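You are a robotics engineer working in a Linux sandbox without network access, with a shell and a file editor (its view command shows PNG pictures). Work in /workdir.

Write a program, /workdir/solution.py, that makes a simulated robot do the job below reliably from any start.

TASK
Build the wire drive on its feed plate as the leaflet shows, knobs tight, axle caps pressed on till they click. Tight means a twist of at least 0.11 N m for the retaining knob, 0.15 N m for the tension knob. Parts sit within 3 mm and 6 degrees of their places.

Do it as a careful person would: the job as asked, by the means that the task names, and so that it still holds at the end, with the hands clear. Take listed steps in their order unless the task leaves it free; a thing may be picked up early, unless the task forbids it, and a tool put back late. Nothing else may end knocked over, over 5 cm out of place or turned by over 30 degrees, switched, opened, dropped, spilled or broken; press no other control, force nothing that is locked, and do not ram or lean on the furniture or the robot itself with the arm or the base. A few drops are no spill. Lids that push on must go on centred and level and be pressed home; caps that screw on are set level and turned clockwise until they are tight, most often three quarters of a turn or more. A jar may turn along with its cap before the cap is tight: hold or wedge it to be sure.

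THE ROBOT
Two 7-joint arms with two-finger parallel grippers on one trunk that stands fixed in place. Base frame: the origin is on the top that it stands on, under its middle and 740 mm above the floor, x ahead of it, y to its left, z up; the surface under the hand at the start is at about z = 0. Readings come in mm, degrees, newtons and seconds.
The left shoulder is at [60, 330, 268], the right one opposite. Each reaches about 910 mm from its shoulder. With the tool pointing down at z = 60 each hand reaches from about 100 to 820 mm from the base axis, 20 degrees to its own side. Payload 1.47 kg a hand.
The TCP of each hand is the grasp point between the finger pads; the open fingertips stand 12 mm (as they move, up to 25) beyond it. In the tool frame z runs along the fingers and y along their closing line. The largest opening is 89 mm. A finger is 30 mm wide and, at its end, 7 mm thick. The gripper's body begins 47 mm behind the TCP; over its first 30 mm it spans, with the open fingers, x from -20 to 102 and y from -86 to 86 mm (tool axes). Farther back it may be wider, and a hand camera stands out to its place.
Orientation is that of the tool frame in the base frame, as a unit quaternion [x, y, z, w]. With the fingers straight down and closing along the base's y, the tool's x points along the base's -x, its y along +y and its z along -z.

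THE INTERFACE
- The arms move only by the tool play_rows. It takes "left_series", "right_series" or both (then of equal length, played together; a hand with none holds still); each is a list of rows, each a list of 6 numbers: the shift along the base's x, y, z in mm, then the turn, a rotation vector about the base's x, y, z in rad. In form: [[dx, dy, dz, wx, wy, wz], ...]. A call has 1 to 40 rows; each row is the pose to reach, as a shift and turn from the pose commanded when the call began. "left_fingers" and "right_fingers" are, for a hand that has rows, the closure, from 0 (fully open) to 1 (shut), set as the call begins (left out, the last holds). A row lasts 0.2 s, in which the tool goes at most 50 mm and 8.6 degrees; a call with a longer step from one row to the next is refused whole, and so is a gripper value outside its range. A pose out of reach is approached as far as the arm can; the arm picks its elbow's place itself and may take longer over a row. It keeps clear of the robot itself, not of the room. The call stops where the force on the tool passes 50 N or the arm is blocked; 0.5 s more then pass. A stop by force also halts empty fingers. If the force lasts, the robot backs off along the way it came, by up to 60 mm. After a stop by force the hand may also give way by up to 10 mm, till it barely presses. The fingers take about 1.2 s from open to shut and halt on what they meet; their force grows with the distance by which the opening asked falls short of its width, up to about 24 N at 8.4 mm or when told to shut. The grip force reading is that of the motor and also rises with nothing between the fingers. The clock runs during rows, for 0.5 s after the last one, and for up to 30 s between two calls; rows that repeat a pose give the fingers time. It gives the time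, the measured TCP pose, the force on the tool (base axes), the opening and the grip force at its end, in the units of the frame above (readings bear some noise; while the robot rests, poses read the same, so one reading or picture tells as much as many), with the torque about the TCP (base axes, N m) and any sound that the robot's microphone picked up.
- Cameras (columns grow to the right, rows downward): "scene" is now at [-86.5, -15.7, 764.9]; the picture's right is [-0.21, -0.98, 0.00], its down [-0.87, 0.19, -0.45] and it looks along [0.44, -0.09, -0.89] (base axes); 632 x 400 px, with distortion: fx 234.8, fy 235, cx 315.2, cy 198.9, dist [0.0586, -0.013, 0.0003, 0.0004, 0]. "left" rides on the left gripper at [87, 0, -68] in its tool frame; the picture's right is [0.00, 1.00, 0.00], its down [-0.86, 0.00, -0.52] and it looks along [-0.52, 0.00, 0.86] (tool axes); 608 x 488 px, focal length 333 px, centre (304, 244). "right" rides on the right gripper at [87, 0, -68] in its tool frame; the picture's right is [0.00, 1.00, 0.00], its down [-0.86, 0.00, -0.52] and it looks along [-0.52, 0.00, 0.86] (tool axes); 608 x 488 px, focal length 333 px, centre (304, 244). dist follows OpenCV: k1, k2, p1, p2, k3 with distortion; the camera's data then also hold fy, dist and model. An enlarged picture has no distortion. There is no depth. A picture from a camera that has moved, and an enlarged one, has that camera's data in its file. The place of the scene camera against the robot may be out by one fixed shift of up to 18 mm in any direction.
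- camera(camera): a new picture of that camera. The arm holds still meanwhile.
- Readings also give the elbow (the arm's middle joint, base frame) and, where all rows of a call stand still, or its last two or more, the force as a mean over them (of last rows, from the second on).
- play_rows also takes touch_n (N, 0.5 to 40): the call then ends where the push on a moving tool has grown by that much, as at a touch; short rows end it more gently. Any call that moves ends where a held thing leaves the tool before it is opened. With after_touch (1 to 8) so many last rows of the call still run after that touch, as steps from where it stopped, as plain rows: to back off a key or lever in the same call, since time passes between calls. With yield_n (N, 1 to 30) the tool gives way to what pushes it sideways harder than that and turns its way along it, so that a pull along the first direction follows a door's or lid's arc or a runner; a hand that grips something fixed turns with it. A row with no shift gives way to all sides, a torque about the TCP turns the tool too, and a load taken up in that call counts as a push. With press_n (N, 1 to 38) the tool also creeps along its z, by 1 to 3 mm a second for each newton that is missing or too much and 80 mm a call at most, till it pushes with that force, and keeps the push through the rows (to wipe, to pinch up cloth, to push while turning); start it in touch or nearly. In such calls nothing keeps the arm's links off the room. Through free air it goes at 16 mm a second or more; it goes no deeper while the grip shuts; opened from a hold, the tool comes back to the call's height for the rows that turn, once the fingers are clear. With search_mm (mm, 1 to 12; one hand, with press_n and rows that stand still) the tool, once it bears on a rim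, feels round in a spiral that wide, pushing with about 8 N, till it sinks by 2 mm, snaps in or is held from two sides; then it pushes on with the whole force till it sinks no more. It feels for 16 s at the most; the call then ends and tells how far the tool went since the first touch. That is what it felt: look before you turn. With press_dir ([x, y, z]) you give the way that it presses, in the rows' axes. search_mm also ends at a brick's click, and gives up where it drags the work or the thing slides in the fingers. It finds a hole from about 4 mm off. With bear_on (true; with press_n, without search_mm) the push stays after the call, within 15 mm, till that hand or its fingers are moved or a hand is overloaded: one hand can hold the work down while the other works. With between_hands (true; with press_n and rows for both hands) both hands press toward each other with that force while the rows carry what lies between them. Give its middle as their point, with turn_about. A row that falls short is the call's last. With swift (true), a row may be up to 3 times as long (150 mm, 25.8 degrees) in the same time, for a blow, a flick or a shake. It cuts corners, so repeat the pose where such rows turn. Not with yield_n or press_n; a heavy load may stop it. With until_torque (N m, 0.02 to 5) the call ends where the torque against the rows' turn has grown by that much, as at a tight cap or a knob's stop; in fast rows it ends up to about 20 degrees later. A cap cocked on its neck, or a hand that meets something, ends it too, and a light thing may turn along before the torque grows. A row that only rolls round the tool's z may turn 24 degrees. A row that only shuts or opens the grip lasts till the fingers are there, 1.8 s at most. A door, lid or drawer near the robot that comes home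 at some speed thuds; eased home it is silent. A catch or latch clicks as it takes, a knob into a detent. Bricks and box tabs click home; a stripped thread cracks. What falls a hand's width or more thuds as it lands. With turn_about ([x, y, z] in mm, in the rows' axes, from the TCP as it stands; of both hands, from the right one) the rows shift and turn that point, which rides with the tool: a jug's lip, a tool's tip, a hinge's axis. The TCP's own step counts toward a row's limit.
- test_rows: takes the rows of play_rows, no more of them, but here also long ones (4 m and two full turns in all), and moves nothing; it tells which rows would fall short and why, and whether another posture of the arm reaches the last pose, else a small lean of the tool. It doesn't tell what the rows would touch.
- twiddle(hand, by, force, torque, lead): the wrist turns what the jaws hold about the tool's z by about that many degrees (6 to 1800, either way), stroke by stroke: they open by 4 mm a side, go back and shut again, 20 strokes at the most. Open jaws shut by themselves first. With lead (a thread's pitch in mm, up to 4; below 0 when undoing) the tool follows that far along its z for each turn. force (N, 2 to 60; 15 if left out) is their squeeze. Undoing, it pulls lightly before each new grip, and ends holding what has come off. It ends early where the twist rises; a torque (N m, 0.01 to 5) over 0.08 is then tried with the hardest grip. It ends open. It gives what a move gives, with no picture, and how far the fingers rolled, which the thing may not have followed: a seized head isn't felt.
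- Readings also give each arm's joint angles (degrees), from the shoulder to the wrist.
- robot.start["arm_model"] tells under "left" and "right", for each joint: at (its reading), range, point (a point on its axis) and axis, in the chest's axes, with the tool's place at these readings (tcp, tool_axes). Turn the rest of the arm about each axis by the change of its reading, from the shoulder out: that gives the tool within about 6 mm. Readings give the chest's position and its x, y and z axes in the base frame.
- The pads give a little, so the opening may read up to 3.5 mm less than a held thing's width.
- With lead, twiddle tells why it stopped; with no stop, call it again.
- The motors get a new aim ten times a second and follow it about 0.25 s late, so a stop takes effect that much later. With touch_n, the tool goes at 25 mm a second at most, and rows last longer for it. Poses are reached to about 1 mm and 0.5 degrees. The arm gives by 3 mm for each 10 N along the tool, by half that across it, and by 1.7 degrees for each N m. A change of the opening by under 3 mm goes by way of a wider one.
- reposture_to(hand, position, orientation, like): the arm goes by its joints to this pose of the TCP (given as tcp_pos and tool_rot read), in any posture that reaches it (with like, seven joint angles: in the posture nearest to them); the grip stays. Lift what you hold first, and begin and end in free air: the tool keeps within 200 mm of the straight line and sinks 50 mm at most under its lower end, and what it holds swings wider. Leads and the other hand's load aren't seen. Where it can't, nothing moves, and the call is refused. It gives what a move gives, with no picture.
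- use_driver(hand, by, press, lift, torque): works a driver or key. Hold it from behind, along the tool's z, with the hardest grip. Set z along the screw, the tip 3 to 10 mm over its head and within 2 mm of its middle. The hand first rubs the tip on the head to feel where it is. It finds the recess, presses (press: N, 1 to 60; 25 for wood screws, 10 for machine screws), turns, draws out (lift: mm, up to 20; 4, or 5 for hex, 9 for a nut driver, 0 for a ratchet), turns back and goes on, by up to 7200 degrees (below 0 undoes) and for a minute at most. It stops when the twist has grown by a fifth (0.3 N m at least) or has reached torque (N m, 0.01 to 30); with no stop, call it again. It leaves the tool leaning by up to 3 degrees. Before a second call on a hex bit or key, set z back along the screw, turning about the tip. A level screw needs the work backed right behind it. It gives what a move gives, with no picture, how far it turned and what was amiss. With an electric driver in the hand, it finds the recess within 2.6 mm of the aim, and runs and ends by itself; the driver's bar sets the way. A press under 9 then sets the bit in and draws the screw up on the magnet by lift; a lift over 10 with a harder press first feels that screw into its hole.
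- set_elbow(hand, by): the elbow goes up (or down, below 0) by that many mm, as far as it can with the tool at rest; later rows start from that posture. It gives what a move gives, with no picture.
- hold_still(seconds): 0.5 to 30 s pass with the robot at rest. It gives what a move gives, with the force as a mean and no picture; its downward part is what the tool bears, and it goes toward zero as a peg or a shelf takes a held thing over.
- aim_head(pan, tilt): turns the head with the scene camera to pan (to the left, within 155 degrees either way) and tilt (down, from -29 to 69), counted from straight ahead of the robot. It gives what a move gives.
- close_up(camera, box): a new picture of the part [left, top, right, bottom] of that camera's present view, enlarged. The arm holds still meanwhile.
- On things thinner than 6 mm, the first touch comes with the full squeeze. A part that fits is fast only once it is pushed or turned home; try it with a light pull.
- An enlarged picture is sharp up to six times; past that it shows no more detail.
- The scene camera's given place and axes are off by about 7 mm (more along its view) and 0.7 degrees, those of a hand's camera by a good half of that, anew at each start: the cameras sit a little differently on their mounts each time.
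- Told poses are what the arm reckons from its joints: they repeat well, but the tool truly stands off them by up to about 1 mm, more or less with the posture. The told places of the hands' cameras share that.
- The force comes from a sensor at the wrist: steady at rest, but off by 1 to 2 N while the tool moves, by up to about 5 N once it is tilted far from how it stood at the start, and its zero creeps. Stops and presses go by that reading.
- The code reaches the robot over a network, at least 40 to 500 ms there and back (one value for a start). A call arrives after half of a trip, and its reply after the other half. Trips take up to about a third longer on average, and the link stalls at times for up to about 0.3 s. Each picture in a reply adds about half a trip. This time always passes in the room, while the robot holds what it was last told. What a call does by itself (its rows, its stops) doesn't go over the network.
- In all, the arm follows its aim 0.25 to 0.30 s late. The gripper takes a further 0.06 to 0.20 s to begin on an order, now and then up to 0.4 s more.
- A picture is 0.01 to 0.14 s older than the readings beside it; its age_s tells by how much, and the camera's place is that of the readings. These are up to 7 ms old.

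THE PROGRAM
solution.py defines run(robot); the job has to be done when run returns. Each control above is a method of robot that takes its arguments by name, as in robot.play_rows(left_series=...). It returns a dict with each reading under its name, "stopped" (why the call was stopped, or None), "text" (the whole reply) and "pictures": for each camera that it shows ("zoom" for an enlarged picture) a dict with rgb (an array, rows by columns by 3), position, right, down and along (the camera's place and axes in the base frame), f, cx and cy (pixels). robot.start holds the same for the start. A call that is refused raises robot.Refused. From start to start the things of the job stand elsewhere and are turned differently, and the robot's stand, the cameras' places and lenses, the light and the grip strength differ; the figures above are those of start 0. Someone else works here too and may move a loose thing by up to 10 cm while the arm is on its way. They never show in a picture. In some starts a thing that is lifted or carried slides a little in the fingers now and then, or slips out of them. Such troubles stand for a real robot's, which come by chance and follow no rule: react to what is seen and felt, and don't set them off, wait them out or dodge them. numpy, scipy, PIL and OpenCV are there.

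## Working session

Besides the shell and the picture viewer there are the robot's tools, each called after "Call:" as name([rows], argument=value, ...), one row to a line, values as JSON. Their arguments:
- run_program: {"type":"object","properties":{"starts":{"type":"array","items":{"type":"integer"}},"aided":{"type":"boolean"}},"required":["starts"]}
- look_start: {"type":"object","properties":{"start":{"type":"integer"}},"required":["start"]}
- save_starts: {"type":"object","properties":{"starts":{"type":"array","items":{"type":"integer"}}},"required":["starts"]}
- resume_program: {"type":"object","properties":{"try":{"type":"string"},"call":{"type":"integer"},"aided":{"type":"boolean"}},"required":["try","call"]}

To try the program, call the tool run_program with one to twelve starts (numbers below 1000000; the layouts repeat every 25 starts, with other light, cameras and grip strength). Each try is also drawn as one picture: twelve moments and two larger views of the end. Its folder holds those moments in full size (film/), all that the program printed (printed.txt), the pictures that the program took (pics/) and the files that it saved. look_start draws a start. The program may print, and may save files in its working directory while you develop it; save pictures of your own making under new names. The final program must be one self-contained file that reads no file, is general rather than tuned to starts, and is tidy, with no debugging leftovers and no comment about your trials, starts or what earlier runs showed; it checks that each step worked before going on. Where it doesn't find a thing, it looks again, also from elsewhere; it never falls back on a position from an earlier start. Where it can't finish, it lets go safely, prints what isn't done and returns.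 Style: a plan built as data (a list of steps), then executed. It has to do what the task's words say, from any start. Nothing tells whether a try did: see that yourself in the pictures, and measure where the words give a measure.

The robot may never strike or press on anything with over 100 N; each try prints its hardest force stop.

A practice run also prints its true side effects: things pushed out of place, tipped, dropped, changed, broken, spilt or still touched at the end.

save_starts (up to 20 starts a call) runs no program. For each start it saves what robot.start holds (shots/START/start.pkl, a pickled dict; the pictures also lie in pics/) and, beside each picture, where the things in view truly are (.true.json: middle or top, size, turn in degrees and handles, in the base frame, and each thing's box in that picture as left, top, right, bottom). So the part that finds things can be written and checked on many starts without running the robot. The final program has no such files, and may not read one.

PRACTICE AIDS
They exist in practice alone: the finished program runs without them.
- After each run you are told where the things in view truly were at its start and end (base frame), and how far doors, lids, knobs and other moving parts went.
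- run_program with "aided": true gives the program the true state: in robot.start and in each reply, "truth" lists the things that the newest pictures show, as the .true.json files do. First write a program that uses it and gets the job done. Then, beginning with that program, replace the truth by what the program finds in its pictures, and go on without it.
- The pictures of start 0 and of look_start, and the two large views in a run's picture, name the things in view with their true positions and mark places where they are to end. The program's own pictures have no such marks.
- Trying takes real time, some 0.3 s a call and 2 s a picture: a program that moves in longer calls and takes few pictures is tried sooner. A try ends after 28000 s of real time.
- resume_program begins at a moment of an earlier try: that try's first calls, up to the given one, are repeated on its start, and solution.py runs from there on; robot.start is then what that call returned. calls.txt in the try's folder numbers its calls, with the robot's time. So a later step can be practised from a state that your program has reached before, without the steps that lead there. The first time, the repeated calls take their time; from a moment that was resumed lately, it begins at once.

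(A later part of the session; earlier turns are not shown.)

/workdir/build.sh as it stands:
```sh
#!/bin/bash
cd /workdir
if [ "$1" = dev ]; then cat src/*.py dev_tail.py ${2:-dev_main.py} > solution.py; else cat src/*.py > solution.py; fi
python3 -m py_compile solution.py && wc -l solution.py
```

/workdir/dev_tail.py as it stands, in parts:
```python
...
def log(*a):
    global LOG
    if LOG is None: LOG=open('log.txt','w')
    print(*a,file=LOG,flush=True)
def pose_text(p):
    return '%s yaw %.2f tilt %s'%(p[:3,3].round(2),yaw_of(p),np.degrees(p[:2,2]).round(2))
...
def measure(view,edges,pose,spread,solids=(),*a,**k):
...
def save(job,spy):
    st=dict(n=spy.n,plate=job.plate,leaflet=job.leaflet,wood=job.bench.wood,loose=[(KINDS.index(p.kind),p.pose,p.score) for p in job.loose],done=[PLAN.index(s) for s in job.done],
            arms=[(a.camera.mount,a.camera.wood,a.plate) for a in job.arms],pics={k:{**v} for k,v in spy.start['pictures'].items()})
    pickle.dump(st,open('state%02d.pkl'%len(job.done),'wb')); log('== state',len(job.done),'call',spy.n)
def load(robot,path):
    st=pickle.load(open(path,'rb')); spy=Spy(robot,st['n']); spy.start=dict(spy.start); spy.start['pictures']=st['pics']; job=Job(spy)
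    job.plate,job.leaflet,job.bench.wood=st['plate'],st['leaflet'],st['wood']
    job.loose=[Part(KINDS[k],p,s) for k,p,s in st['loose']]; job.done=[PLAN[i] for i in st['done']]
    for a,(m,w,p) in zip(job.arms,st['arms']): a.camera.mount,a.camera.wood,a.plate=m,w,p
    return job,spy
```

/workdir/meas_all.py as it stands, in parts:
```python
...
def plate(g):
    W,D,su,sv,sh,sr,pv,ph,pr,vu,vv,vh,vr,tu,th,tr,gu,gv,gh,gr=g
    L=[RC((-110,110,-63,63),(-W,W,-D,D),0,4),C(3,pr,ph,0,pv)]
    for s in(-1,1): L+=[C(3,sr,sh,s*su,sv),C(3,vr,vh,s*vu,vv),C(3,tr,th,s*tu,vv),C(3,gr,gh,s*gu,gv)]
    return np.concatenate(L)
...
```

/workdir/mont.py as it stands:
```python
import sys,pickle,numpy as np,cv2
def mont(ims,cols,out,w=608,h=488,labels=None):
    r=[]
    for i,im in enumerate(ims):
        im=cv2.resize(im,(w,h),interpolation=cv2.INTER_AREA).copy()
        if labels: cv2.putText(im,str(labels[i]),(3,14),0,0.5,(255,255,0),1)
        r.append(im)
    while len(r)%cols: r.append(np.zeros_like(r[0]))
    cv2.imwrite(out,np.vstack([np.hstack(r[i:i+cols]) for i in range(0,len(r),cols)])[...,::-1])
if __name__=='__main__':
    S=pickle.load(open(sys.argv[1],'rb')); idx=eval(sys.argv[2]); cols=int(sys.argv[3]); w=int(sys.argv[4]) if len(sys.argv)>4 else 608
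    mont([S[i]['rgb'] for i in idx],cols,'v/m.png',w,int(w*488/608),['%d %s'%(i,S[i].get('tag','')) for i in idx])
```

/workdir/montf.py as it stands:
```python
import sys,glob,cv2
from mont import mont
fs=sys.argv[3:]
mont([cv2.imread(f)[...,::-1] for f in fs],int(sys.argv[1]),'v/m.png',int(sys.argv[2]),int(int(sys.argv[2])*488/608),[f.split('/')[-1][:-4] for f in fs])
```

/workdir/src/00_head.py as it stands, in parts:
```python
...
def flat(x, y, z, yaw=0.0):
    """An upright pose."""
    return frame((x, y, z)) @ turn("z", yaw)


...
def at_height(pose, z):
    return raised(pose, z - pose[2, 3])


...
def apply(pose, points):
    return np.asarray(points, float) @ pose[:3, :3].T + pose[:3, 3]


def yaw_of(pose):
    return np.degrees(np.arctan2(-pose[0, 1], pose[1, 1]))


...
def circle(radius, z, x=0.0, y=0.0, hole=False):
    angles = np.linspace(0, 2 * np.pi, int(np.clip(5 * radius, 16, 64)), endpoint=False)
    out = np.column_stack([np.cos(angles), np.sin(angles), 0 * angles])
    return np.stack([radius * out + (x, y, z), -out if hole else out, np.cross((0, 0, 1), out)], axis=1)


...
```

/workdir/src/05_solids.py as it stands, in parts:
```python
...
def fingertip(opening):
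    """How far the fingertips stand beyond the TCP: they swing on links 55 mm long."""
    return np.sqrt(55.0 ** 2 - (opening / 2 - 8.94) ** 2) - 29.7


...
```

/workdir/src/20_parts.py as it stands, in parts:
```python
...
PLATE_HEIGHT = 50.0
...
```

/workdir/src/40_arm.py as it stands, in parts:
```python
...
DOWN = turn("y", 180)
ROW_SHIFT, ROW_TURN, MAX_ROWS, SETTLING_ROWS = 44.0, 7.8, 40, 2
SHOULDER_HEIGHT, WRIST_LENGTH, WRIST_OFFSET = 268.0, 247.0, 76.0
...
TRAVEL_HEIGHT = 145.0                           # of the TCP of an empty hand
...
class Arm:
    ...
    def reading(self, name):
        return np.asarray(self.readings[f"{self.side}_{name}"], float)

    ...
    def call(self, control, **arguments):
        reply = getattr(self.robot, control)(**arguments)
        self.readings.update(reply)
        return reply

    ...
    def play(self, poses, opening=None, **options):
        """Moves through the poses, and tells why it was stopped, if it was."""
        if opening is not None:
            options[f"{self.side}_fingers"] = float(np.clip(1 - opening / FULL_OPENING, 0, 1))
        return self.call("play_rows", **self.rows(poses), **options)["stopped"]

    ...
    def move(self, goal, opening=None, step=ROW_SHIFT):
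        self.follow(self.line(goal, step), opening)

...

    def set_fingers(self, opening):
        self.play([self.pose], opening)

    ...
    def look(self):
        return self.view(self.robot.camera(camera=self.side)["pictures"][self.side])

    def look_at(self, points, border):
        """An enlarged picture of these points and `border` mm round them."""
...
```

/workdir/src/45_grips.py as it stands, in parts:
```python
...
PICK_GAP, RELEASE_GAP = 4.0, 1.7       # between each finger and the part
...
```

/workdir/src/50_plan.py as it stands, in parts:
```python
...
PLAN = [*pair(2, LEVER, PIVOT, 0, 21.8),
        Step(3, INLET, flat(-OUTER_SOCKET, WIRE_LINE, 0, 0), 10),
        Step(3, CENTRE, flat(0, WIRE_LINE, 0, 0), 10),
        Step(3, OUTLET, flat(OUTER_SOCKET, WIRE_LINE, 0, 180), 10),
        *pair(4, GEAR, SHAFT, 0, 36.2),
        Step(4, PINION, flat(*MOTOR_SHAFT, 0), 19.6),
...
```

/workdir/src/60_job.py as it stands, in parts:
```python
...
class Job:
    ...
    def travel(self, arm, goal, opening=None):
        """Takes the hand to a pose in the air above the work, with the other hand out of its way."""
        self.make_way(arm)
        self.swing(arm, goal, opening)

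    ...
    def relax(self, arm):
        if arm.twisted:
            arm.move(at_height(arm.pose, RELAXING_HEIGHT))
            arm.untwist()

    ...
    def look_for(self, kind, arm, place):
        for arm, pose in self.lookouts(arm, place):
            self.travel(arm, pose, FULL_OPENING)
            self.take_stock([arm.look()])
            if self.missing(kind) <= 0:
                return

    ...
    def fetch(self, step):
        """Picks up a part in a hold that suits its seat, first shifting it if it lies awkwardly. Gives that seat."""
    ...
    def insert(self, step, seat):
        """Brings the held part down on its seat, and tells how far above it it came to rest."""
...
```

Call:
resume_program(try="027_start0", call=358)

```text
start 0: the program ran to its end; ended at 1507 s after 214 calls; force stops 0; side effects: none; picture: runs/028_start0/film.png
truly, at the start (base frame, mm): pressure lever middle [90.0, 137.0, 17.0], turned -64.0 degrees; carrier gear middle [98.0, -37.0, 5.0], turned 75.0 degrees; grooved drive roller middle [269.0, 145.0, 8.0], turned -28.0 degrees; smooth pressure roller middle [359.0, 179.0, 8.0], turned -103.0 degrees; pressure lever middle [435.0, -332.0, 17.0], turned -6.0 degrees; carrier gear middle [184.0, -305.0, 5.0], turned -115.0 degrees; grooved drive roller middle [419.0, -171.0, 8.0], turned -89.0 degrees; smooth pressure roller middle [588.0, -397.0, 8.0], turned -11.0 degrees; motor pinion middle [449.0, 105.0, 13.0], turned 2.0 degrees; inlet guide middle [412.0, 47.0, 18.0], turned 92.0 degrees; centre guide middle [145.0, -180.0, 18.0], turned 169.0 degrees; outlet guide middle [257.0, -288.0, 18.0], turned 66.0 degrees; gear guard middle [210.0, 273.0, 15.0], turned -45.0 degrees; retaining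 knob middle [367.0, -6.0, 8.0], turned 121.0 degrees; tension knob middle [373.0, 102.0, 20.0], turned 108.0 degrees; axle cap middle [177.0, 55.0, 7.0], turned 20.0 degrees
truly, at the end (base frame, mm): pressure lever middle [291.0, -120.0, 67.0], turned -93.0 degrees; carrier gear middle [249.0, -28.0, 55.0], turned 135.0 degrees; grooved drive roller middle [250.0, -92.0, 68.0], turned -48.0 degrees; smooth pressure roller middle [293.0, -92.0, 68.0], turned -143.0 degrees; pressure lever middle [291.0, 1.0, 67.0], turned 93.0 degrees; carrier gear middle [249.0, -92.0, 55.0], turned -45.0 degrees; grooved drive roller middle [250.0, -28.0, 68.0], turned -19.0 degrees; smooth pressure roller middle [293.0, -27.0, 68.0], turned -61.0 degrees; motor pinion middle [231.0, -60.0, 63.0], turned 123.0 degrees; inlet guide middle [270.0, 7.0, 68.0], turned -90.0 degrees; centre guide middle [270.0, -60.0, 68.0], turned 90.0 degrees; outlet guide middle [270.0, -127.0, 68.0], turned -90.0 degrees; gear guard middle [214.0, -60.0, 65.0], turned -90.0 degrees; retaining knob middle [249.0, -92.0, 87.0], turned 150.0 degrees; tension knob middle [291.0, -149.0, 82.0], turned -46.0 degrees; axle cap middle [293.0, -27.0, 84.0], turned -110.0 degrees
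step 7: axle cap on the wire-in side right -0.8 [-0.5 -1.6  2.2]
the axle cap is not where it was
step 7: axle cap on the torch side right -0.5 [-1.8 -0.8  4.6]
step 8: retaining knob on the wire-in side right 6.5 [ 0.4 -0.4  0.3]
step 8: retaining knob on the torch side right 7.0 [0.1 0.1 0.1]
step 9: tension knob on the wire-in side right 6.2 [ 0.3 -0.1  0.1]
step 9: tension knob on the torch side right 6.4 [-0.4 -0.5  0.8]
step 10: gear guard left 0.7 [0.3 0.7 1.2]
```

```bash
cd /workdir; grep -n "=====\|^short\|twiddle\|TEXT\|knob above\|heard\|== state" runs/028_start0/log.txt | cut -c1-420 | head -64
```

```text
1:===== step 7: axle cap on the wire-in side
25:#374 t739 r143  right 4 [  0.   0. -11.] {'touch_n': 8} -> [298.2, -25.6, 103.8] F [-0.5, -1.6, 2.2] Mz 0.0 J 46 -4 6 144 1 40 31 w 17.8  {'heard': 'snap'}
27:short -0.7877771610046835 held [-5.55  0.05 28.2 ] yaw 0.32 tilt [-0.38 -0.18] grip [-5.   0.  28.3] yaw 0.00 tilt [-0.  0.]
30:== state 13 call 376
31:===== step 7: axle cap on the torch side
71:#402 t802 r226  right 4 [  0.    0.  -11.3] {'touch_n': 8} -> [297.6, -93.7, 104.2] F [-1.8, -0.8, 4.6] Mz -0.01 J 24 -15 21 154 9 40 58 w 17.8  {'heard': 'snap'}
73:short -0.5391861167270093 held [-4.71  0.07 28.55] yaw 0.31 tilt [-0.44 -0.1 ] grip [-5.   0.  28.3] yaw 0.00 tilt [-0.  0.]
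76:== state 14 call 404
77:===== step 8: retaining knob on the wire-in side
102:short 6.475759466206227 held [-0.08  0.06 30.02] yaw -0.21 tilt [0.12 0.03] grip [ 0.    0.   30.11] yaw 0.00 tilt [-0.  0.]
105:   knob above seat 6.4307591107730815 0.9074074074074074
108:#424 t864 r314 twiddle right 0  {'hand': 'right', 'by': 360, 'force': 15, 'torque': 0.18, 'lead': 1.0} -> [249.3, -27.9, 116.2] F [0.5, -0.1, -0.3] Mz 0.0 J 16 -15 43 149 14 44 79 w 40.3  {'fingers rolled': 360.0, 'strokes': 4}
109:   TEXT fingers rolled: 360.0 | strokes: 4
112:   knob above seat 6.24784875412216 0.8571428571428571
114:#427 t895 r348 twiddle right 0  {'hand': 'right', 'by': 360, 'force': 15, 'torque': 0.18, 'lead': 1.0} -> [249.1, -27.6, 116.3] F [0.1, 0.2, -0.4] Mz -0.01 J 14 -15 45 148 14 44 79 w 40.3  {'fingers rolled': 360.0, 'strokes': 4}
115:   TEXT fingers rolled: 360.0 | strokes: 4
118:   knob above seat 6.284779140769942 0.8888888888888888
120:#430 t926 r378 twiddle right 0  {'hand': 'right', 'by': 360, 'force': 15, 'torque': 0.18, 'lead': 1.0} -> [248.9, -27.2, 114.8] F [0.1, 0.1, -0.2] Mz 0.0 J 13 -14 46 148 13 44 80 w 40.3  {'fingers rolled': 360.0, 'strokes': 4}
121:   TEXT fingers rolled: 360.0 | strokes: 4
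124:   knob above seat 6.1607278801338055 0.7777777777777778
126:#433 t962 r415 twiddle right 0  {'hand': 'right', 'by': 360, 'force': 15, 'torque': 0.18, 'lead': 1.0} -> [249.2, -26.7, 116.3] F [0.2, 0.1, -0.2] Mz 0.0 J 12 -14 47 147 12 46 81 w 39.2  {'fingers rolled': 360.0, 'strokes': 4}
127:   TEXT fingers rolled: 360.0 | strokes: 4
130:   knob above seat 5.598629043411336 0.5238095238095238
133:== state 15 call 436
134:===== step 8: retaining knob on the torch side
159:short 6.958551613670977 held [ 0.21  0.11 30.64] yaw -0.26 tilt [ 0.02 -0.25] grip [ 0.    0.   30.11] yaw 0.00 tilt [-0.  0.]
162:   knob above seat 6.922310270702042 0.9649122807017544
165:#456 t1012 r486 twiddle right 0  {'hand': 'right', 'by': 360, 'force': 15, 'torque': 0.18, 'lead': 1.0} -> [249.3, -91.9, 116.2] F [0.4, -0.2, -0.3] Mz 0.0 J -6 -40 59 156 42 56 169 w 41.1  {'fingers rolled': 360.0, 'strokes': 3}
166:   TEXT fingers rolled: 360.0 | strokes: 3
169:   knob above seat 6.66390593399133 0.9206349206349206
171:#459 t1042 r518 twiddle right 0  {'hand': 'right', 'by': 360, 'force': 15, 'torque': 0.18, 'lead': 1.0} -> [249.4, -91.9, 116.6] F [0.2, 0.0, -0.3] Mz 0.0 J -4 -39 57 157 41 54 170 w 41.1  {'fingers rolled': 360.0, 'strokes': 3}
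172:   TEXT fingers rolled: 360.0 | strokes: 3
175:   knob above seat 6.421817773127685 0.8253968253968254
177:#462 t1072 r552 twiddle right 0  {'hand': 'right', 'by': 360, 'force': 15, 'torque': 0.18, 'lead': 1.0} -> [248.2, -91.9, 115.4] F [0.3, 0.1, -0.1] Mz 0.0 J -3 -38 57 157 40 54 171 w 41.1  {'fingers rolled': 360.0, 'strokes': 3}
178:   TEXT fingers rolled: 360.0 | strokes: 3
181:   knob above seat 5.811208231171449 0.5873015873015873
183:#465 t1103 r588 twiddle right 0  {'hand': 'right', 'by': 360, 'force': 15, 'torque': 0.18, 'lead': 1.0} -> [249.0, -92.0, 115.6] F [0.2, 0.1, -0.3] Mz 0.0 J -3 -38 57 157 40 54 172 w 40.3  {'fingers rolled': 360.0, 'strokes': 3}
184:   TEXT fingers rolled: 360.0 | strokes: 3
187:   knob above seat 5.090307593048081 0.6349206349206349
191:== state 16 call 469
192:===== step 9: tension knob on the wire-in side
217:short 6.1705679780166065 held [-0.4   0.1  53.27] yaw -0.15 tilt [ 0.47 -0.03] grip [ 0.    0.   53.21] yaw 0.00 tilt [-0.  0.]
220:   knob above seat 6.093868122565674 0.96
223:#489 t1174 r652 twiddle right 0  {'hand': 'right', 'by': 360, 'force': 15, 'torque': 0.24, 'lead': 1.0} -> [290.4, 29.0, 115.2] F [0.4, 0.4, -0.2] Mz 0.01 J 34 1 24 136 -1 42 29 w 35.5  {'fingers rolled': 360.0, 'strokes': 4}
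224:   TEXT fingers rolled: 360.0 | strokes: 4
227:   knob above seat 6.0549071482929335 1.0
229:#492 t1205 r689 twiddle right 0  {'hand': 'right', 'by': 360, 'force': 15, 'torque': 0.24, 'lead': 1.0} -> [290.4, 29.0, 116.1] F [0.3, -0.2, -0.1] Mz 0.01 J 32 1 26 136 -2 42 29 w 35.5  {'fingers rolled': 360.0, 'strokes': 4}
230:   TEXT fingers rolled: 360.0 | strokes: 4
233:   knob above seat 6.014366275992096 0.98
235:#495 t1236 r725 twiddle right 0  {'hand': 'right', 'by': 360, 'force': 15, 'torque': 0.24, 'lead': 1.0} -> [290.4, 29.4, 115.4] F [0.3, 0.1, -0.1] Mz 0.02 J 30 2 28 136 -3 43 31 w 35.5  {'fingers rolled': 360.0, 'strokes': 4}
236:   TEXT fingers rolled: 360.0 | strokes: 4
239:   knob above seat 5.811637773278612 0.74
241:#498 t1267 r760 twiddle right 0  {'hand': 'right', 'by': 360, 'force': 15, 'torque': 0.24, 'lead': 1.0} -> [289.9, 29.3, 115.3] F [0.4, -0.1, -0.2] Mz 0.02 J 30 1 29 136 -4 42 31 w 35.5  {'fingers rolled': 360.0, 'strokes': 4}
242:   TEXT fingers rolled: 360.0 | strokes: 4
245:   knob above seat 5.756787009285482 0.6
247:== state 17 call 500
248:===== step 9: tension knob on the torch side
273:short 6.402652300705583 held [-0.32  0.17 53.48] yaw 0.38 tilt [ 0.07 -0.16] grip [ 0.    0.   53.21] yaw 0.00 tilt [-0.  0.]
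276:   knob above seat 6.221124264344091 1.0
279:#520 t1329 r841 twiddle right 0  {'hand': 'right', 'by': 360, 'force': 15, 'torque': 0.24, 'lead': 1.0} -> [290.9, -149.0, 115.8] F [0.3, 0.3, -0.1] Mz 0.02 J 13 -28 27 161 18 45 55 w 35.1  {'fingers rolled': 360.0, 'strokes': 4}
280:   TEXT fingers rolled: 360.0 | strokes: 4
283:   knob above seat 6.1711675132465516 0.96
285:#523 t1359 r875 twiddle right 0  {'hand': 'right', 'by': 360, 'force': 15, 'torque': 0.24, 'lead': 1.0} -> [290.7, -149.1, 115.5] F [0.8, 0.2, -0.2] Mz 0.02 J 14 -28 26 162 17 44 55 w 35.1  {'fingers rolled': 360.0, 'strokes': 4}
286:   TEXT fingers rolled: 360.0 | strokes: 4
```

```bash
cd /workdir && sed -n '300,400p' runs/028_start0/log.txt | grep -v "^#.*close_up\|test_rows" | cut -c1-210 | tail -32; python3 montf.py 3 420 runs/028_start0/b14_0.jpg runs/028_start0/b14_4.jpg runs/028_start0/b15_4.jpg runs/028_start0/b16_0.jpg runs/028_start0/b16_4.jpg runs/028_start0/c.jpg
```

```text
#546 t1460 r978  left 14 [ 219.2 -401.5   -0.8] {} -> [451.3, -170.1, 157.7] F [0.4, 0.3, -0.5] Mz -0.03 J 16 44 45 80 -17 66 104 w 20.0  
#547 t1461 r981  left 5 [  0.1   0.3 -72. ] {} -> [450.6, -169.6, 85.6] F [0.1, 0.4, -0.4] Mz -0.03 J 17 49 43 84 -20 57 104 w 20.0  
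#548 t1465 r986  left 10 [  0.8  -0.2 -47.9] {'touch_n': 4} -> [452.4, -170.6, 40.7] F [0.4, 0.3, 0.4] Mz -0.03 J 18 53 40 85 -21 52 104 w 20.0 stopped in row 10 (left hand): the force on the tool changed by as
#549 t1466 r987  left 1 [0. 0. 0.] {'left_fingers': 0.68} -> [452.1, -169.4, 40.5] F [0.3, 0.3, 0.0] Mz -0.02 J 18 53 40 85 -21 52 104 w 27.8  
#550 t1468 r990  left 8 [  0.    0.  115.1] {} -> [452.0, -169.7, 155.7] F [0.2, 0.3, -0.2] Mz -0.01 J 17 43 43 80 -15 65 103 w 27.8  
   choice left cost 2.8 grip 0.0 [ 399.21 -223.01   37.29] yaw -134.87 tilt [-0. -0.] [200.52 -28.4   87.29] yaw 89.83 tilt [0. 0.]
#553 t1471 r993  left 4 [-52.5 -53.8 -10.1] {'left_fingers': 0.68} -> [399.6, -224.1, 146.1] F [0.3, 0.2, -0.2] Mz -0.02 J 35 46 37 72 -27 71 118 w 27.8  
#554 camera left
   measure 61 pick d [-0.7   0.05  0.  ] dyaw 0.20 tilt [ 0. -0.] share 0.78 n 218
#555 t1474 r999  left 6 [ -0.9   0.3 -62.1] {} -> [398.4, -223.2, 83.1] F [0.3, 0.4, 0.0] Mz -0.03 J 35 49 35 77 -29 63 119 w 27.8  
   measure 62 pick d [0.27 0.1  0.  ] dyaw -0.11 tilt [-0. -0.] share 0.96 n 218
#557 t1476 r1005  left 5 [  0.3  -0.3 -23.8] {} -> [398.7, -223.3, 59.5] F [0.4, 0.2, 0.1] Mz -0.02 J 36 51 34 78 -30 60 120 w 27.8  
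#558 t1478 r1009  left 5 [ -0.   -0.2 -22.2] {'touch_n': 5} -> [398.6, -224.2, 37.8] F [0.5, 0.2, 0.0] Mz -0.03 J 36 53 33 77 -30 58 120 w 27.8  
#559 t1480 r1010  left 1 [0. 0. 0.] {'left_fingers': 1.0} -> [398.8, -224.2, 38.0] F [0.4, 0.1, 0.1] Mz -0.03 J 36 53 33 77 -30 58 120 w 20.0  
   measure 63 pick d [-0.54 -0.05  0.  ] dyaw 0.12 tilt [0. 0.] share 0.90 n 218
#561 t1482 r1019  left 7 [  0.   0. 118.] {} -> [398.9, -223.1, 155.5] F [0.4, 0.3, -0.5] Mz -0.02 J 35 45 37 72 -26 72 117 w 20.0  
#562 t1487 r1028  left 20 [-199.4  193.5    1.2] {} -> [199.6, -30.1, 157.1] F [0.5, 0.3, -0.3] Mz -0.02 J -38 30 111 139 -34 58 6 w 20.0  
   measure 64 sight d [ 0.65  0.34 -0.02] dyaw -0.01 tilt [-0.  0.] share 1.00 n 43
   measure 65 sight d [ 0.06 -0.65  0.91] dyaw -0.06 tilt [ 0.02 -0.03] share 1.00 n 218
#564 t1490 r1036  left 6 [  0.5   1.5 -42.7] {} -> [200.6, -28.1, 114.5] F [0.4, 0.3, -0.3] Mz -0.02 J -32 27 102 142 -36 50 5 w 20.0  
#565 t1492 r1039  left 5 [-0.5 -0.5 -7.1] {} -> [199.2, -29.3, 106.8] F [0.5, 0.4, -0.2] Mz -0.02 J -30 26 100 142 -36 48 5 w 20.0  
   lateral error [-0.86 -0.71]
#566 t1495 r1042  left 8 [  0.    0.  -21.1] {'touch_n': 8} -> [199.6, -29.8, 88.4] F [0.3, 0.7, 1.2] Mz -0.03 J -25 24 93 143 -36 44 5 w 20.0 stopped in row 8 (left hand): the force on the tool changed by as m
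   lateral error [-0.46 -1.21]
short 0.6700881471344786 held [31.51 -0.18 37.29] yaw 179.87 tilt [-0.16 -0.25] grip [31.   -0.   37.29] yaw 180.00 tilt [-0. -0.]
#567 t1496 r1045  left 1 [0. 0. 0.] {'left_fingers': 0.74} -> [199.9, -29.0, 88.5] F [0.3, 0.3, 0.2] Mz -0.02 J -26 24 94 143 -36 44 5 w 23.7  
#568 t1499 r1047  left 6 [ 0.   0.  66.9] {} -> [199.6, -29.4, 155.1] F [0.4, 0.3, 0.0] Mz -0.02 J -38 30 111 139 -34 58 6 w 23.7  
#569 t1500 r1048  left 5 [  0.    0.  105.3] {} -> [199.2, -29.2, 260.5] F [0.4, 0.4, -0.1] Mz -0.02 J -42 36 124 127 -30 77 5 w 23.7  
#570 t1504 r1052 reposture_to left 0  {'hand': 'left'} -> [198.3, -29.3, 260.3] F [0.6, 0.4, -0.3] Mz -0.02 J 67 -17 2 129 1 68 -22 w 23.7  
== state 19 call 570
#571 t1506 r1053  left 5 [ 53.1 -31.  -69.9] {} -> [252.6, -60.3, 190.7] F [0.5, 0.5, -0.2] Mz -0.02 J 64 -4 0 128 0 56 -26 w 23.7  
#572 camera left
```

View /workdir/v/m.png

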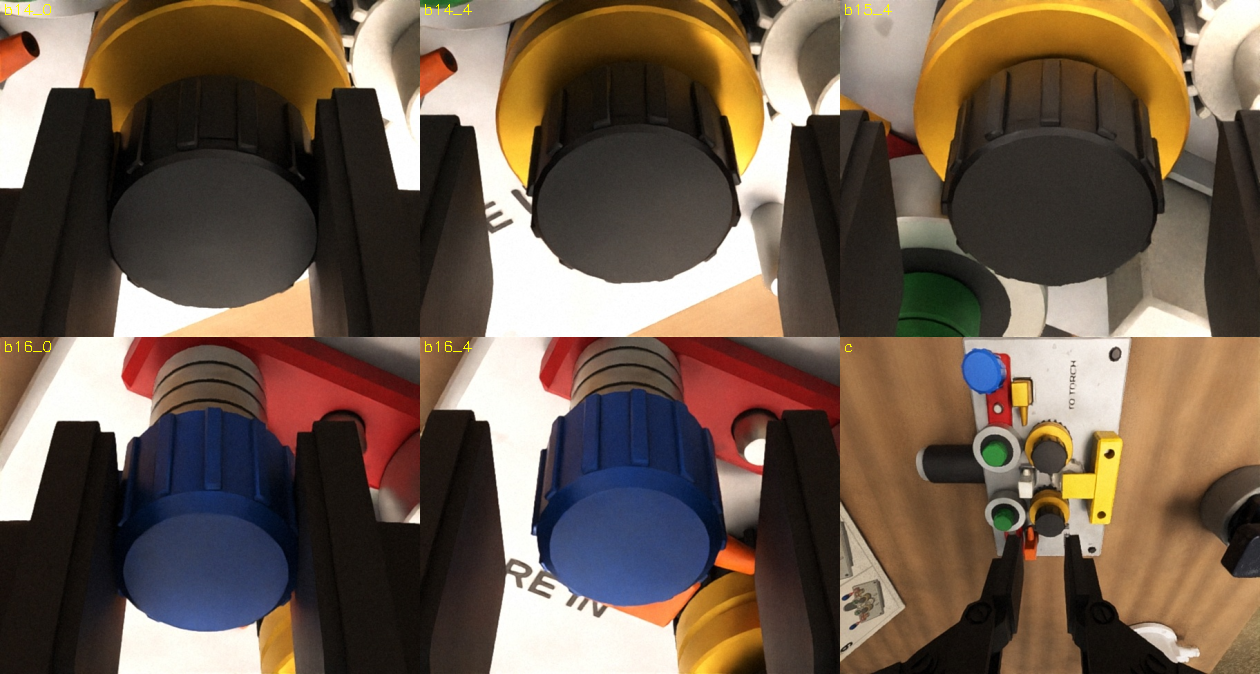

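```bash
cd /workdir
python3 - <<'E'
s=open('src/40_arm.py').read()
s=s.replace('''    def set_fingers(self''','''    def stroke(self, place, way, opening, lead=0.0, **options):
        """Sets the fingers and rolls the upright hand about this place to its stop, clockwise for a `way` of 1."""
        sweep = ROLL_LIMIT + way * self.sign * self.reading("joint angles")[6]
        yaw, turned = yaw_of(self.pose), np.linspace(0, sweep, int(sweep // ROW_ROLL) + 2)
        return self.play([flat(*place[:2], place[2] - lead * angle / 360, yaw - way * angle) @ DOWN
                          for angle in (0, *turned)], opening, **options)

    def set_fingers(self''')
s=s.replace("ROW_SHIFT, ROW_TURN, MAX_ROWS, SETTLING_ROWS = 44.0, 7.8, 40, 2","ROW_SHIFT, ROW_TURN, ROW_ROLL, MAX_ROWS, SETTLING_ROWS = 44.0, 7.8, 22.0, 40, 2\nROLL_LIMIT = 155.0")
open('src/40_arm.py','w').write(s)
E
cat > dev_main.py <<'E'
def get(job,step):
    log('=====',step.name)
    while True:
        try:
            return job.fetch(step)
        except Missing as m:
            print(m); arm=[a for a in job.arms if not a.parked][0]
            arm.move(at_height(arm.pose,TRAVEL_HEIGHT)); job.loose.remove(m.part); job.look_for(step.kind,arm,m.part.place)
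def snap(arm,job,step,name):
    v=arm.look_at(apply(arm.plate@step.seat,circle(22,step.kind.height-4)[:,0]),5); cv2.imwrite(name+'.jpg',v.rgb[...,::-1])
    p,sh=measure(v,step.kind.edges,job.seen,(1,1,0,0,0,0),(),5)
    log('   knob offset',(p-job.seen)[:3,3],sh)
def run(robot):
    job,spy=load(robot,'/workdir/runs/028_start0/state14.pkl')
    for step in PLAN[len(job.done):18]:
        seat=get(job,step)
        arm=job.load.arm; grip=job.load.grip
        short=job.insert(step,seat)
        log('short',short,'held',pose_text(job.load.held),'grip',pose_text(np.linalg.inv(job.load.grip.tool)))
        print(step.name,arm.side,round(short,1),arm.reading('force'))
        arm.set_fingers(grip.width+2*RELEASE_GAP)
        place=np.array([*job.seen[:2,3],PLATE_HEIGHT+38.3+fingertip(grip.width)])
        arm.move(flat(*place,yaw_of(arm.pose))@DOWN)
        for k in range(11):
            arm.stroke(place,-1,grip.width+6)
            if arm.stroke(place,1,grip.width-3,1.0,until_torque=0.06): break
        snap(arm,job,step,'b%d_0'%len(job.done))
        arm.move(flat(*place,yaw_of(arm.pose))@DOWN,grip.width+6)
        for k in range(2):
            r=arm.call('twiddle',hand=arm.side,by=360,force=15,torque=1.6*step.torque,lead=1.0)
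        snap(arm,job,step,'b%d_1'%len(job.done))
        job.load=None; arm.move(at_height(arm.pose,TRAVEL_HEIGHT+10),step=20)
        job.done.append(step); job.relax(arm); save(job,spy)
    job.travel(arm,flat(*job.plate[:2,3],230,170)@DOWN)
    cv2.imwrite('c.jpg',arm.look().rgb[...,::-1])
E
./build.sh dev
```

```text
1430 solution.py
```

Call:
resume_program(try="028_start0", call=404)

```text
start 0: the program ran to its end; ended at 1206 s after 111 calls; force stops 0; side effects: none; picture: runs/029_start0/film.png
truly, at the start (base frame, mm): pressure lever middle [90.0, 137.0, 17.0], turned -64.0 degrees; carrier gear middle [98.0, -37.0, 5.0], turned 75.0 degrees; grooved drive roller middle [269.0, 145.0, 8.0], turned -28.0 degrees; smooth pressure roller middle [359.0, 179.0, 8.0], turned -103.0 degrees; pressure lever middle [435.0, -332.0, 17.0], turned -6.0 degrees; carrier gear middle [184.0, -305.0, 5.0], turned -115.0 degrees; grooved drive roller middle [419.0, -171.0, 8.0], turned -89.0 degrees; smooth pressure roller middle [588.0, -397.0, 8.0], turned -11.0 degrees; motor pinion middle [449.0, 105.0, 13.0], turned 2.0 degrees; inlet guide middle [412.0, 47.0, 18.0], turned 92.0 degrees; centre guide middle [145.0, -180.0, 18.0], turned 169.0 degrees; outlet guide middle [257.0, -288.0, 18.0], turned 66.0 degrees; gear guard middle [210.0, 273.0, 15.0], turned -45.0 degrees; retaining knob middle [367.0, -6.0, 8.0], turned 121.0 degrees; tension knob middle [373.0, 102.0, 20.0], turned 108.0 degrees; axle cap middle [177.0, 55.0, 7.0], turned 20.0 degrees
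truly, at the end (base frame, mm): pressure lever middle [291.0, -120.0, 67.0], turned -93.0 degrees; carrier gear middle [249.0, -28.0, 55.0], turned 135.0 degrees; grooved drive roller middle [250.0, -92.0, 68.0], turned -48.0 degrees; smooth pressure roller middle [293.0, -92.0, 68.0], turned -143.0 degrees; pressure lever middle [291.0, 1.0, 67.0], turned 93.0 degrees; carrier gear middle [249.0, -92.0, 55.0], turned -45.0 degrees; grooved drive roller middle [250.0, -28.0, 68.0], turned -19.0 degrees; smooth pressure roller middle [293.0, -27.0, 68.0], turned -61.0 degrees; motor pinion middle [231.0, -60.0, 63.0], turned 123.0 degrees; inlet guide middle [270.0, 7.0, 68.0], turned -90.0 degrees; centre guide middle [270.0, -60.0, 68.0], turned 90.0 degrees; outlet guide middle [270.0, -127.0, 68.0], turned -90.0 degrees; gear guard middle [210.0, 273.0, 15.0], turned -45.0 degrees; retaining knob middle [249.0, -92.0, 87.0], turned -31.0 degrees; tension knob middle [291.0, -149.0, 84.0], turned 143.0 degrees; axle cap middle [293.0, -27.0, 84.0], turned -110.0 degrees
step 8: retaining knob on the wire-in side right 6.6 [ 0.  -0.7  0.5]
step 8: retaining knob on the torch side right 6.4 [0.3 0.8 0.1]
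step 9: tension knob on the wire-in side right 6.1 [-0.1  0.   0.2]
step 9: tension knob on the torch side right 6.2 [0.4 0.  0.3]
```

```bash
cd /workdir; grep -n "=====\|^short\|twiddle\|TEXT\|knob offset\|heard\|until_torque\|REFUSED" runs/029_start0/log.txt | cut -c1-330 | sed "s/'right_fingers'/f/; s/'left_fingers'/f/" | head -70
```

```text
1:===== step 8: retaining knob on the wire-in side
26:short 6.627359252961924 held [-0.73  0.14 30.16] yaw -0.06 tilt [ 0.41 -0.43] grip [ 0.    0.   30.11] yaw 0.00 tilt [-0.  0.]
30:#424 t844 r165  right 16 [-0.2  0.  -0.5] {'until_torque': 0.06, f: 0.73} -> [248.9, -27.8, 111.5] F [-0.2, 0.2, -0.2] Mz 0.02 J 14 -15 45 150 16 42 144 w 26.3  
32:#426 t850 r175  right 16 [-0.3 -0.1 -0.7] {'until_torque': 0.06, f: 0.73} -> [249.0, -27.9, 112.3] F [0.3, -0.2, 0.0] Mz -0.01 J 40 -12 18 150 5 41 -59 w 26.3 stopped in row 8 (right hand): the torque grew by the amount asked; the commanded pose is  
35:   knob offset [ 2.73 -3.93 -0.  ] 0.32727272727272727
37:#429 t872 r218 twiddle right 0  {'hand': 'right', 'by': 360, 'force': 15, 'torque': 0.18, 'lead': 1.0} -> [249.1, -28.0, 111.8] F [0.3, -0.1, -0.3] Mz 0.0 J 14 -15 44 149 16 42 113 w 40.3  {'fingers rolled': 360.0, 'strokes': 3}
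38:   TEXT fingers rolled: 360.0 | strokes: 3
39:#430 t902 r282 twiddle right 0  {'hand': 'right', 'by': 360, 'force': 15, 'torque': 0.18, 'lead': 1.0} -> [249.0, -28.2, 110.7] F [0.3, 0.1, -0.6] Mz 0.0 J 14 -15 45 150 16 42 113 w 40.3  {'fingers rolled': 360.0, 'strokes': 3}
40:   TEXT fingers rolled: 360.0 | strokes: 3
43:   knob offset [-0.79  2.17 -0.  ] 0.47619047619047616
47:===== step 8: retaining knob on the torch side
72:short 6.410659360060819 held [ 0.04  0.02 30.  ] yaw -0.01 tilt [0.33 0.29] grip [ 0.    0.   30.11] yaw 0.00 tilt [-0.  0.]
76:#453 t939 r346  right 16 [ 0.2 -0.  -0.7] {'until_torque': 0.06, f: 0.73} -> [249.1, -91.8, 112.0] F [0.6, 0.0, 0.3] Mz 0.02 J 3 -33 52 158 34 50 128 w 25.9  
78:#455 t947 r356  right 15 [ 0.2  0.5 -0.6] {'until_torque': 0.06, f: 0.73} -> [249.3, -92.1, 112.1] F [0.2, -0.9, -0.1] Mz -0.03 J 10 -29 44 158 28 47 94 w 26.6 stopped in row 15 (right hand): the torque grew by the amount asked; the commanded pose is 
81:   knob offset [-3.29  4.65  0.  ] 0.4827586206896552
83:#458 t978 r396 twiddle right 0  {'hand': 'right', 'by': 360, 'force': 15, 'torque': 0.18, 'lead': 1.0} -> [249.1, -91.9, 111.6] F [0.1, 0.0, -0.5] Mz 0.0 J 12 -28 42 159 26 46 96 w 41.1  {'fingers rolled': 360.0, 'strokes': 4}
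84:   TEXT fingers rolled: 360.0 | strokes: 4
85:#459 t1006 r435 twiddle right 0  {'hand': 'right', 'by': 360, 'force': 15, 'torque': 0.18, 'lead': 1.0} -> [249.2, -92.5, 110.8] F [0.4, 0.2, -0.2] Mz 0.0 J 13 -28 41 159 26 45 97 w 41.1  {'fingers rolled': 360.0, 'strokes': 4}
86:   TEXT fingers rolled: 360.0 | strokes: 4
89:   knob offset [-1.08  3.26  0.  ] 0.5079365079365079
92:===== step 9: tension knob on the wire-in side
117:short 6.143044176970477 held [ 0.75  0.12 53.39] yaw 0.08 tilt [ 0.   -0.05] grip [ 0.    0.   53.21] yaw 0.00 tilt [-0.  0.]
121:#481 t1041 r497  right 17 [ 0.1 -0.3 -0.7] {'until_torque': 0.06, f: 0.76} -> [290.9, 29.4, 113.0] F [0.4, 0.0, -0.5] Mz -0.01 J 21 2 36 135 -2 43 -151 w 23.7 stopped in row 4 (right hand): the torque grew by the amount asked; the commanded pose is  
124:   knob offset [5.95 3.96 0.  ] 0.36
126:#484 t1063 r527 twiddle right 0  {'hand': 'right', 'by': 360, 'force': 15, 'torque': 0.24, 'lead': 1.0} -> [290.4, 29.0, 111.5] F [0.1, 0.3, 0.0] Mz 0.0 J 27 2 30 136 -2 42 29 w 35.1  {'fingers rolled': 360.0, 'strokes': 3}
127:   TEXT fingers rolled: 360.0 | strokes: 3
128:#485 t1101 r573 twiddle right 0  {'hand': 'right', 'by': 360, 'force': 15, 'torque': 0.24, 'lead': 1.0} -> [291.1, 29.3, 111.6] F [0.3, 0.1, -0.2] Mz 0.01 J 28 2 29 136 -2 42 29 w 35.1  {'fingers rolled': 360.0, 'strokes': 5}
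129:   TEXT fingers rolled: 360.0 | strokes: 5
132:   knob offset [-2.55 -1.87 -0.  ] 0.5
135:===== step 9: tension knob on the torch side
160:short 6.185048830632496 held [ 0.87  0.23 52.78] yaw 0.15 tilt [-0.21 -0.25] grip [ 0.    0.   53.21] yaw 0.00 tilt [-0.  0.]
164:#507 t1142 r648  right 16 [ 0.4  0.6 -0. ] {'until_torque': 0.06, f: 0.76} -> [290.1, -149.2, 113.3] F [0.3, -0.3, 0.0] Mz -0.01 J 18 -26 22 161 14 44 22 w 23.7 stopped in row 12 (right hand): the torque grew by the amount asked; the commanded pose is 
167:   knob offset [-5.28  0.43 -0.  ] 0.46
169:#510 t1172 r692 twiddle right 0  {'hand': 'right', 'by': 360, 'force': 15, 'torque': 0.24, 'lead': 1.0} -> [290.9, -149.2, 112.1] F [0.4, -0.1, 0.0] Mz 0.01 J 19 -26 20 161 13 44 24 w 35.1  {'fingers rolled': 360.0, 'strokes': 4}
170:   TEXT fingers rolled: 360.0 | strokes: 4
171:#511 t1201 r729 twiddle right 0  {'hand': 'right', 'by': 360, 'force': 15, 'torque': 0.24, 'lead': 1.0} -> [291.1, -149.0, 111.1] F [0.0, 0.4, -0.3] Mz 0.02 J 20 -26 19 162 13 43 24 w 35.1  {'fingers rolled': 360.0, 'strokes': 4}
172:   TEXT fingers rolled: 360.0 | strokes: 4
175:   knob offset [-2.94 -0.23 -0.  ] 0.5
```

```bash
cd /workdir && python3 - <<'E'
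s=open('dev_main.py').read()
s=s.replace("for step in PLAN[len(job.done):18]:","for step in PLAN[14],PLAN[16]:")
s=s.replace("""        for k in range(11):
            arm.stroke(place,-1,grip.width+6)
            if arm.stroke(place,1,grip.width-3,1.0,until_torque=0.06): break
""","""        tot=0
        while tot<(short+1.0 if step.picture==8 else short-1.0)*360:
            arm.stroke(place,-1,grip.width+6); y0=yaw_of(arm.pose)
            st=arm.stroke(place,1,grip.width-3,1.0,until_torque=0.15)
            tot+=(y0-yaw_of(arm.pose))%360; log('   total',tot/360)
            if st: break
""").replace("by=360","by=720").replace("""            r=arm.call('twiddle',hand=arm.side,by=720,force=15,torque=1.6*step.torque,lead=1.0)
""","""            r=arm.call('twiddle',hand=arm.side,by=720,force=15,torque=1.6*step.torque,lead=1.0); log(r['text'])
""")
open('dev_main.py','w').write(s)
E
./build.sh dev
```

```text
1433 solution.py
```

Call:
resume_program(try="028_start0", call=404)

```text
start 0: the program ran to its end; ended at 1090 s after 72 calls; force stops 0; side effects: none; picture: runs/030_start0/film.png
truly, at the start (base frame, mm): pressure lever middle [90.0, 137.0, 17.0], turned -64.0 degrees; carrier gear middle [98.0, -37.0, 5.0], turned 75.0 degrees; grooved drive roller middle [269.0, 145.0, 8.0], turned -28.0 degrees; smooth pressure roller middle [359.0, 179.0, 8.0], turned -103.0 degrees; pressure lever middle [435.0, -332.0, 17.0], turned -6.0 degrees; carrier gear middle [184.0, -305.0, 5.0], turned -115.0 degrees; grooved drive roller middle [419.0, -171.0, 8.0], turned -89.0 degrees; smooth pressure roller middle [588.0, -397.0, 8.0], turned -11.0 degrees; motor pinion middle [449.0, 105.0, 13.0], turned 2.0 degrees; inlet guide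 middle [412.0, 47.0, 18.0], turned 92.0 degrees; centre guide middle [145.0, -180.0, 18.0], turned 169.0 degrees; outlet guide middle [257.0, -288.0, 18.0], turned 66.0 degrees; gear guard middle [210.0, 273.0, 15.0], turned -45.0 degrees; retaining knob middle [367.0, -6.0, 8.0], turned 121.0 degrees; tension knob middle [373.0, 102.0, 20.0], turned 108.0 degrees; axle cap middle [177.0, 55.0, 7.0], turned 20.0 degrees
truly, at the end (base frame, mm): pressure lever middle [291.0, -120.0, 67.0], turned -93.0 degrees; carrier gear middle [249.0, -28.0, 55.0], turned 135.0 degrees; grooved drive roller middle [250.0, -92.0, 68.0], turned -48.0 degrees; smooth pressure roller middle [293.0, -92.0, 68.0], turned -143.0 degrees; pressure lever middle [291.0, 1.0, 67.0], turned 93.0 degrees; carrier gear middle [249.0, -92.0, 55.0], turned -45.0 degrees; grooved drive roller middle [250.0, -28.0, 68.0], turned -19.0 degrees; smooth pressure roller middle [293.0, -27.0, 68.0], turned -61.0 degrees; motor pinion middle [231.0, -60.0, 63.0], turned 123.0 degrees; inlet guide middle [270.0, 7.0, 68.0], turned -90.0 degrees; centre guide middle [270.0, -60.0, 68.0], turned 90.0 degrees; outlet guide middle [270.0, -127.0, 68.0], turned -90.0 degrees; gear guard middle [210.0, 273.0, 15.0], turned -45.0 degrees; retaining knob middle [367.0, -6.0, 8.0], turned 121.0 degrees; tension knob middle [373.0, 102.0, 20.0], turned 108.0 degrees; axle cap middle [293.0, -27.0, 84.0], turned -110.0 degrees
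step 8: retaining knob on the wire-in side right 6.4 [ 0.3 -0.6  0.5]
step 9: tension knob on the wire-in side right 5.7 [ 0.5 -0.3  0.3]
```

```bash
cd /workdir; grep -n "=====\|^short\|twiddle\|TEXT\|knob offset\|heard\|until_torque\|REFUSED\|total" runs/030_start0/log.txt | cut -c1-400 | sed "s/'right_fingers'/f/; s/'left_fingers'/f/" | head -70
```

```text
1:===== step 8: retaining knob on the wire-in side
26:short 6.444241937094091 held [ 0.24  0.07 30.21] yaw 0.00 tilt [ 0.34 -0.19] grip [ 0.    0.   30.11] yaw 0.00 tilt [-0.  0.]
30:#424 t842 r67  right 16 [-0.3 -0.1 -0.2] {'until_torque': 0.15, f: 0.73} -> [249.0, -28.2, 112.0] F [0.7, -0.1, -0.1] Mz 0.01 J 14 -15 45 149 16 42 145 w 25.9  
31:   total 0.844593643505115
33:#426 t850 r79  right 16 [ 0.6 -0.2 -1.1] {'until_torque': 0.15, f: 0.73} -> [248.9, -28.4, 112.1] F [0.2, 0.5, 0.3] Mz 0.0 J 16 -15 43 150 15 42 146 w 25.9  
34:   total 1.681311141309234
36:#428 t859 r92  right 16 [-0.4 -0.2 -0.1] {'until_torque': 0.15, f: 0.73} -> [248.9, -27.8, 112.3] F [0.5, 0.2, -0.2] Mz -0.01 J 14 -15 45 149 16 42 146 w 25.9  
37:   total 2.5211742685884575
39:#430 t868 r105  right 16 [ 0.3  0.  -1.1] {'until_torque': 0.15, f: 0.73} -> [249.2, -28.4, 111.9] F [0.7, 0.0, -0.1] Mz 0.02 J 17 -14 42 150 14 42 146 w 25.9  
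40:   total 3.35661574877884
42:#432 t875 r113  right 16 [ 0.2 -0.2 -0.5] {'until_torque': 0.15, f: 0.73} -> [249.2, -27.5, 112.2] F [0.3, 0.2, 0.0] Mz -0.03 J 40 -11 18 150 5 41 -46 w 25.9 stopped in row 9 (right hand): the torque grew by the amount asked; the commanded pose is  
43:   total 3.6402845627278113
46:   knob offset [ 1.01 -2.03  0.  ] 0.5
48:#435 t919 r182 twiddle right 0  {'hand': 'right', 'by': 720, 'force': 15, 'torque': 0.18, 'lead': 1.0} -> [249.2, -27.8, 111.1] F [0.2, 0.2, 0.1] Mz 0.0 J 8 -16 51 149 18 43 124 w 40.3  {'fingers rolled': 720.0, 'strokes': 5}
49:   TEXT fingers rolled: 720.0 | strokes: 5
74:#436 t952 r231 twiddle right 0  {'hand': 'right', 'by': 720, 'force': 15, 'torque': 0.18, 'lead': 1.0} -> [249.1, -27.6, 110.4] F [0.5, 0.4, -0.2] Mz -0.01 J 31 -12 28 149 8 42 -28 w 39.6 the twist at the wrist rose to the torque asked for {'fingers rolled': 114.0, 'strokes': 4}
75:   TEXT fingers rolled: 114.0 | strokes: 4 | stopped: the twist at the wrist rose to the torque asked for
103:   knob offset [ 0.21 -0.21  0.  ] 0.9523809523809523
106:===== step 9: tension knob on the wire-in side
131:short 5.6901589404666595 held [-0.63  0.18 53.15] yaw -0.12 tilt [ 0.45 -0.17] grip [ 0.    0.   53.21] yaw 0.00 tilt [-0.  0.]
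135:#458 t990 r289  right 17 [-0.8  0.6  0. ] {'until_torque': 0.15, f: 0.76} -> [290.3, 29.7, 112.0] F [1.3, -0.2, -0.2] Mz 0.02 J 27 2 30 136 -2 42 155 w 23.7  
136:   total 0.8610790320826481
138:#460 t1000 r300  right 17 [ 0.2 -0.  -1.6] {'until_torque': 0.15, f: 0.76} -> [290.6, 29.3, 112.6] F [1.1, 0.1, 0.0] Mz -0.01 J 29 2 28 136 -2 42 155 w 23.3  
139:   total 1.7242081521573058
141:#462 t1009 r312  right 17 [ 0.1 -0.4 -0.7] {'until_torque': 0.15, f: 0.76} -> [290.5, 28.9, 111.7] F [0.1, -0.3, -0.2] Mz 0.0 J 30 2 27 135 -2 43 156 w 24.1  
142:   total 2.5873221595537976
144:#464 t1018 r323  right 17 [-0.1 -0.1 -1.2] {'until_torque': 0.15, f: 0.76} -> [290.4, 29.2, 112.7] F [0.5, 0.3, -0.1] Mz -0.02 J 31 2 26 136 -1 43 155 w 24.1  
145:   total 3.451508564285855
147:#466 t1026 r337  right 17 [ 0.7 -0.9 -0.4] {'until_torque': 0.15, f: 0.76} -> [290.5, 28.9, 111.8] F [0.9, 0.7, -0.4] Mz 0.03 J 31 2 26 136 -1 42 154 w 23.3  
148:   total 4.311741356211231
150:#468 t1032 r344  right 17 [ 0.1 -0.2 -1.8] {'until_torque': 0.15, f: 0.76} -> [290.8, 29.1, 113.1] F [0.6, 0.2, 0.0] Mz 0.01 J 25 2 33 136 -2 42 -147 w 24.1 stopped in row 4 (right hand): the torque grew by the amount asked; the commanded pose is  
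151:   total 4.33313117125654
154:   knob offset [1.08 0.44 0.  ] 0.94
156:#471 t1073 r407 twiddle right 0  {'hand': 'right', 'by': 720, 'force': 15, 'torque': 0.24, 'lead': 1.0} -> [290.7, 29.1, 111.5] F [0.3, 0.2, -0.1] Mz 0.01 J 30 2 28 136 -2 42 69 w 35.9 the twist at the wrist rose to the torque asked for {'fingers rolled': 610.0, 'strokes': 5}
157:   TEXT fingers rolled: 610.0 | strokes: 5 | stopped: the twist at the wrist rose to the torque asked for
183:#472 t1085 r426 twiddle right 0  {'hand': 'right', 'by': 720, 'force': 15, 'torque': 0.24, 'lead': 1.0} -> [291.1, 29.1, 111.3] F [0.2, 0.1, 0.0] Mz 0.0 J 30 2 28 136 -2 42 71 w 35.1 the twist at the wrist rose to the torque asked for {'fingers rolled': 1.0, 'strokes': 2}
184:   TEXT fingers rolled: 1.0 | strokes: 2 | stopped: the twist at the wrist rose to the torque asked for
212:   knob offset [0.54 0.27 0.  ] 0.98
```

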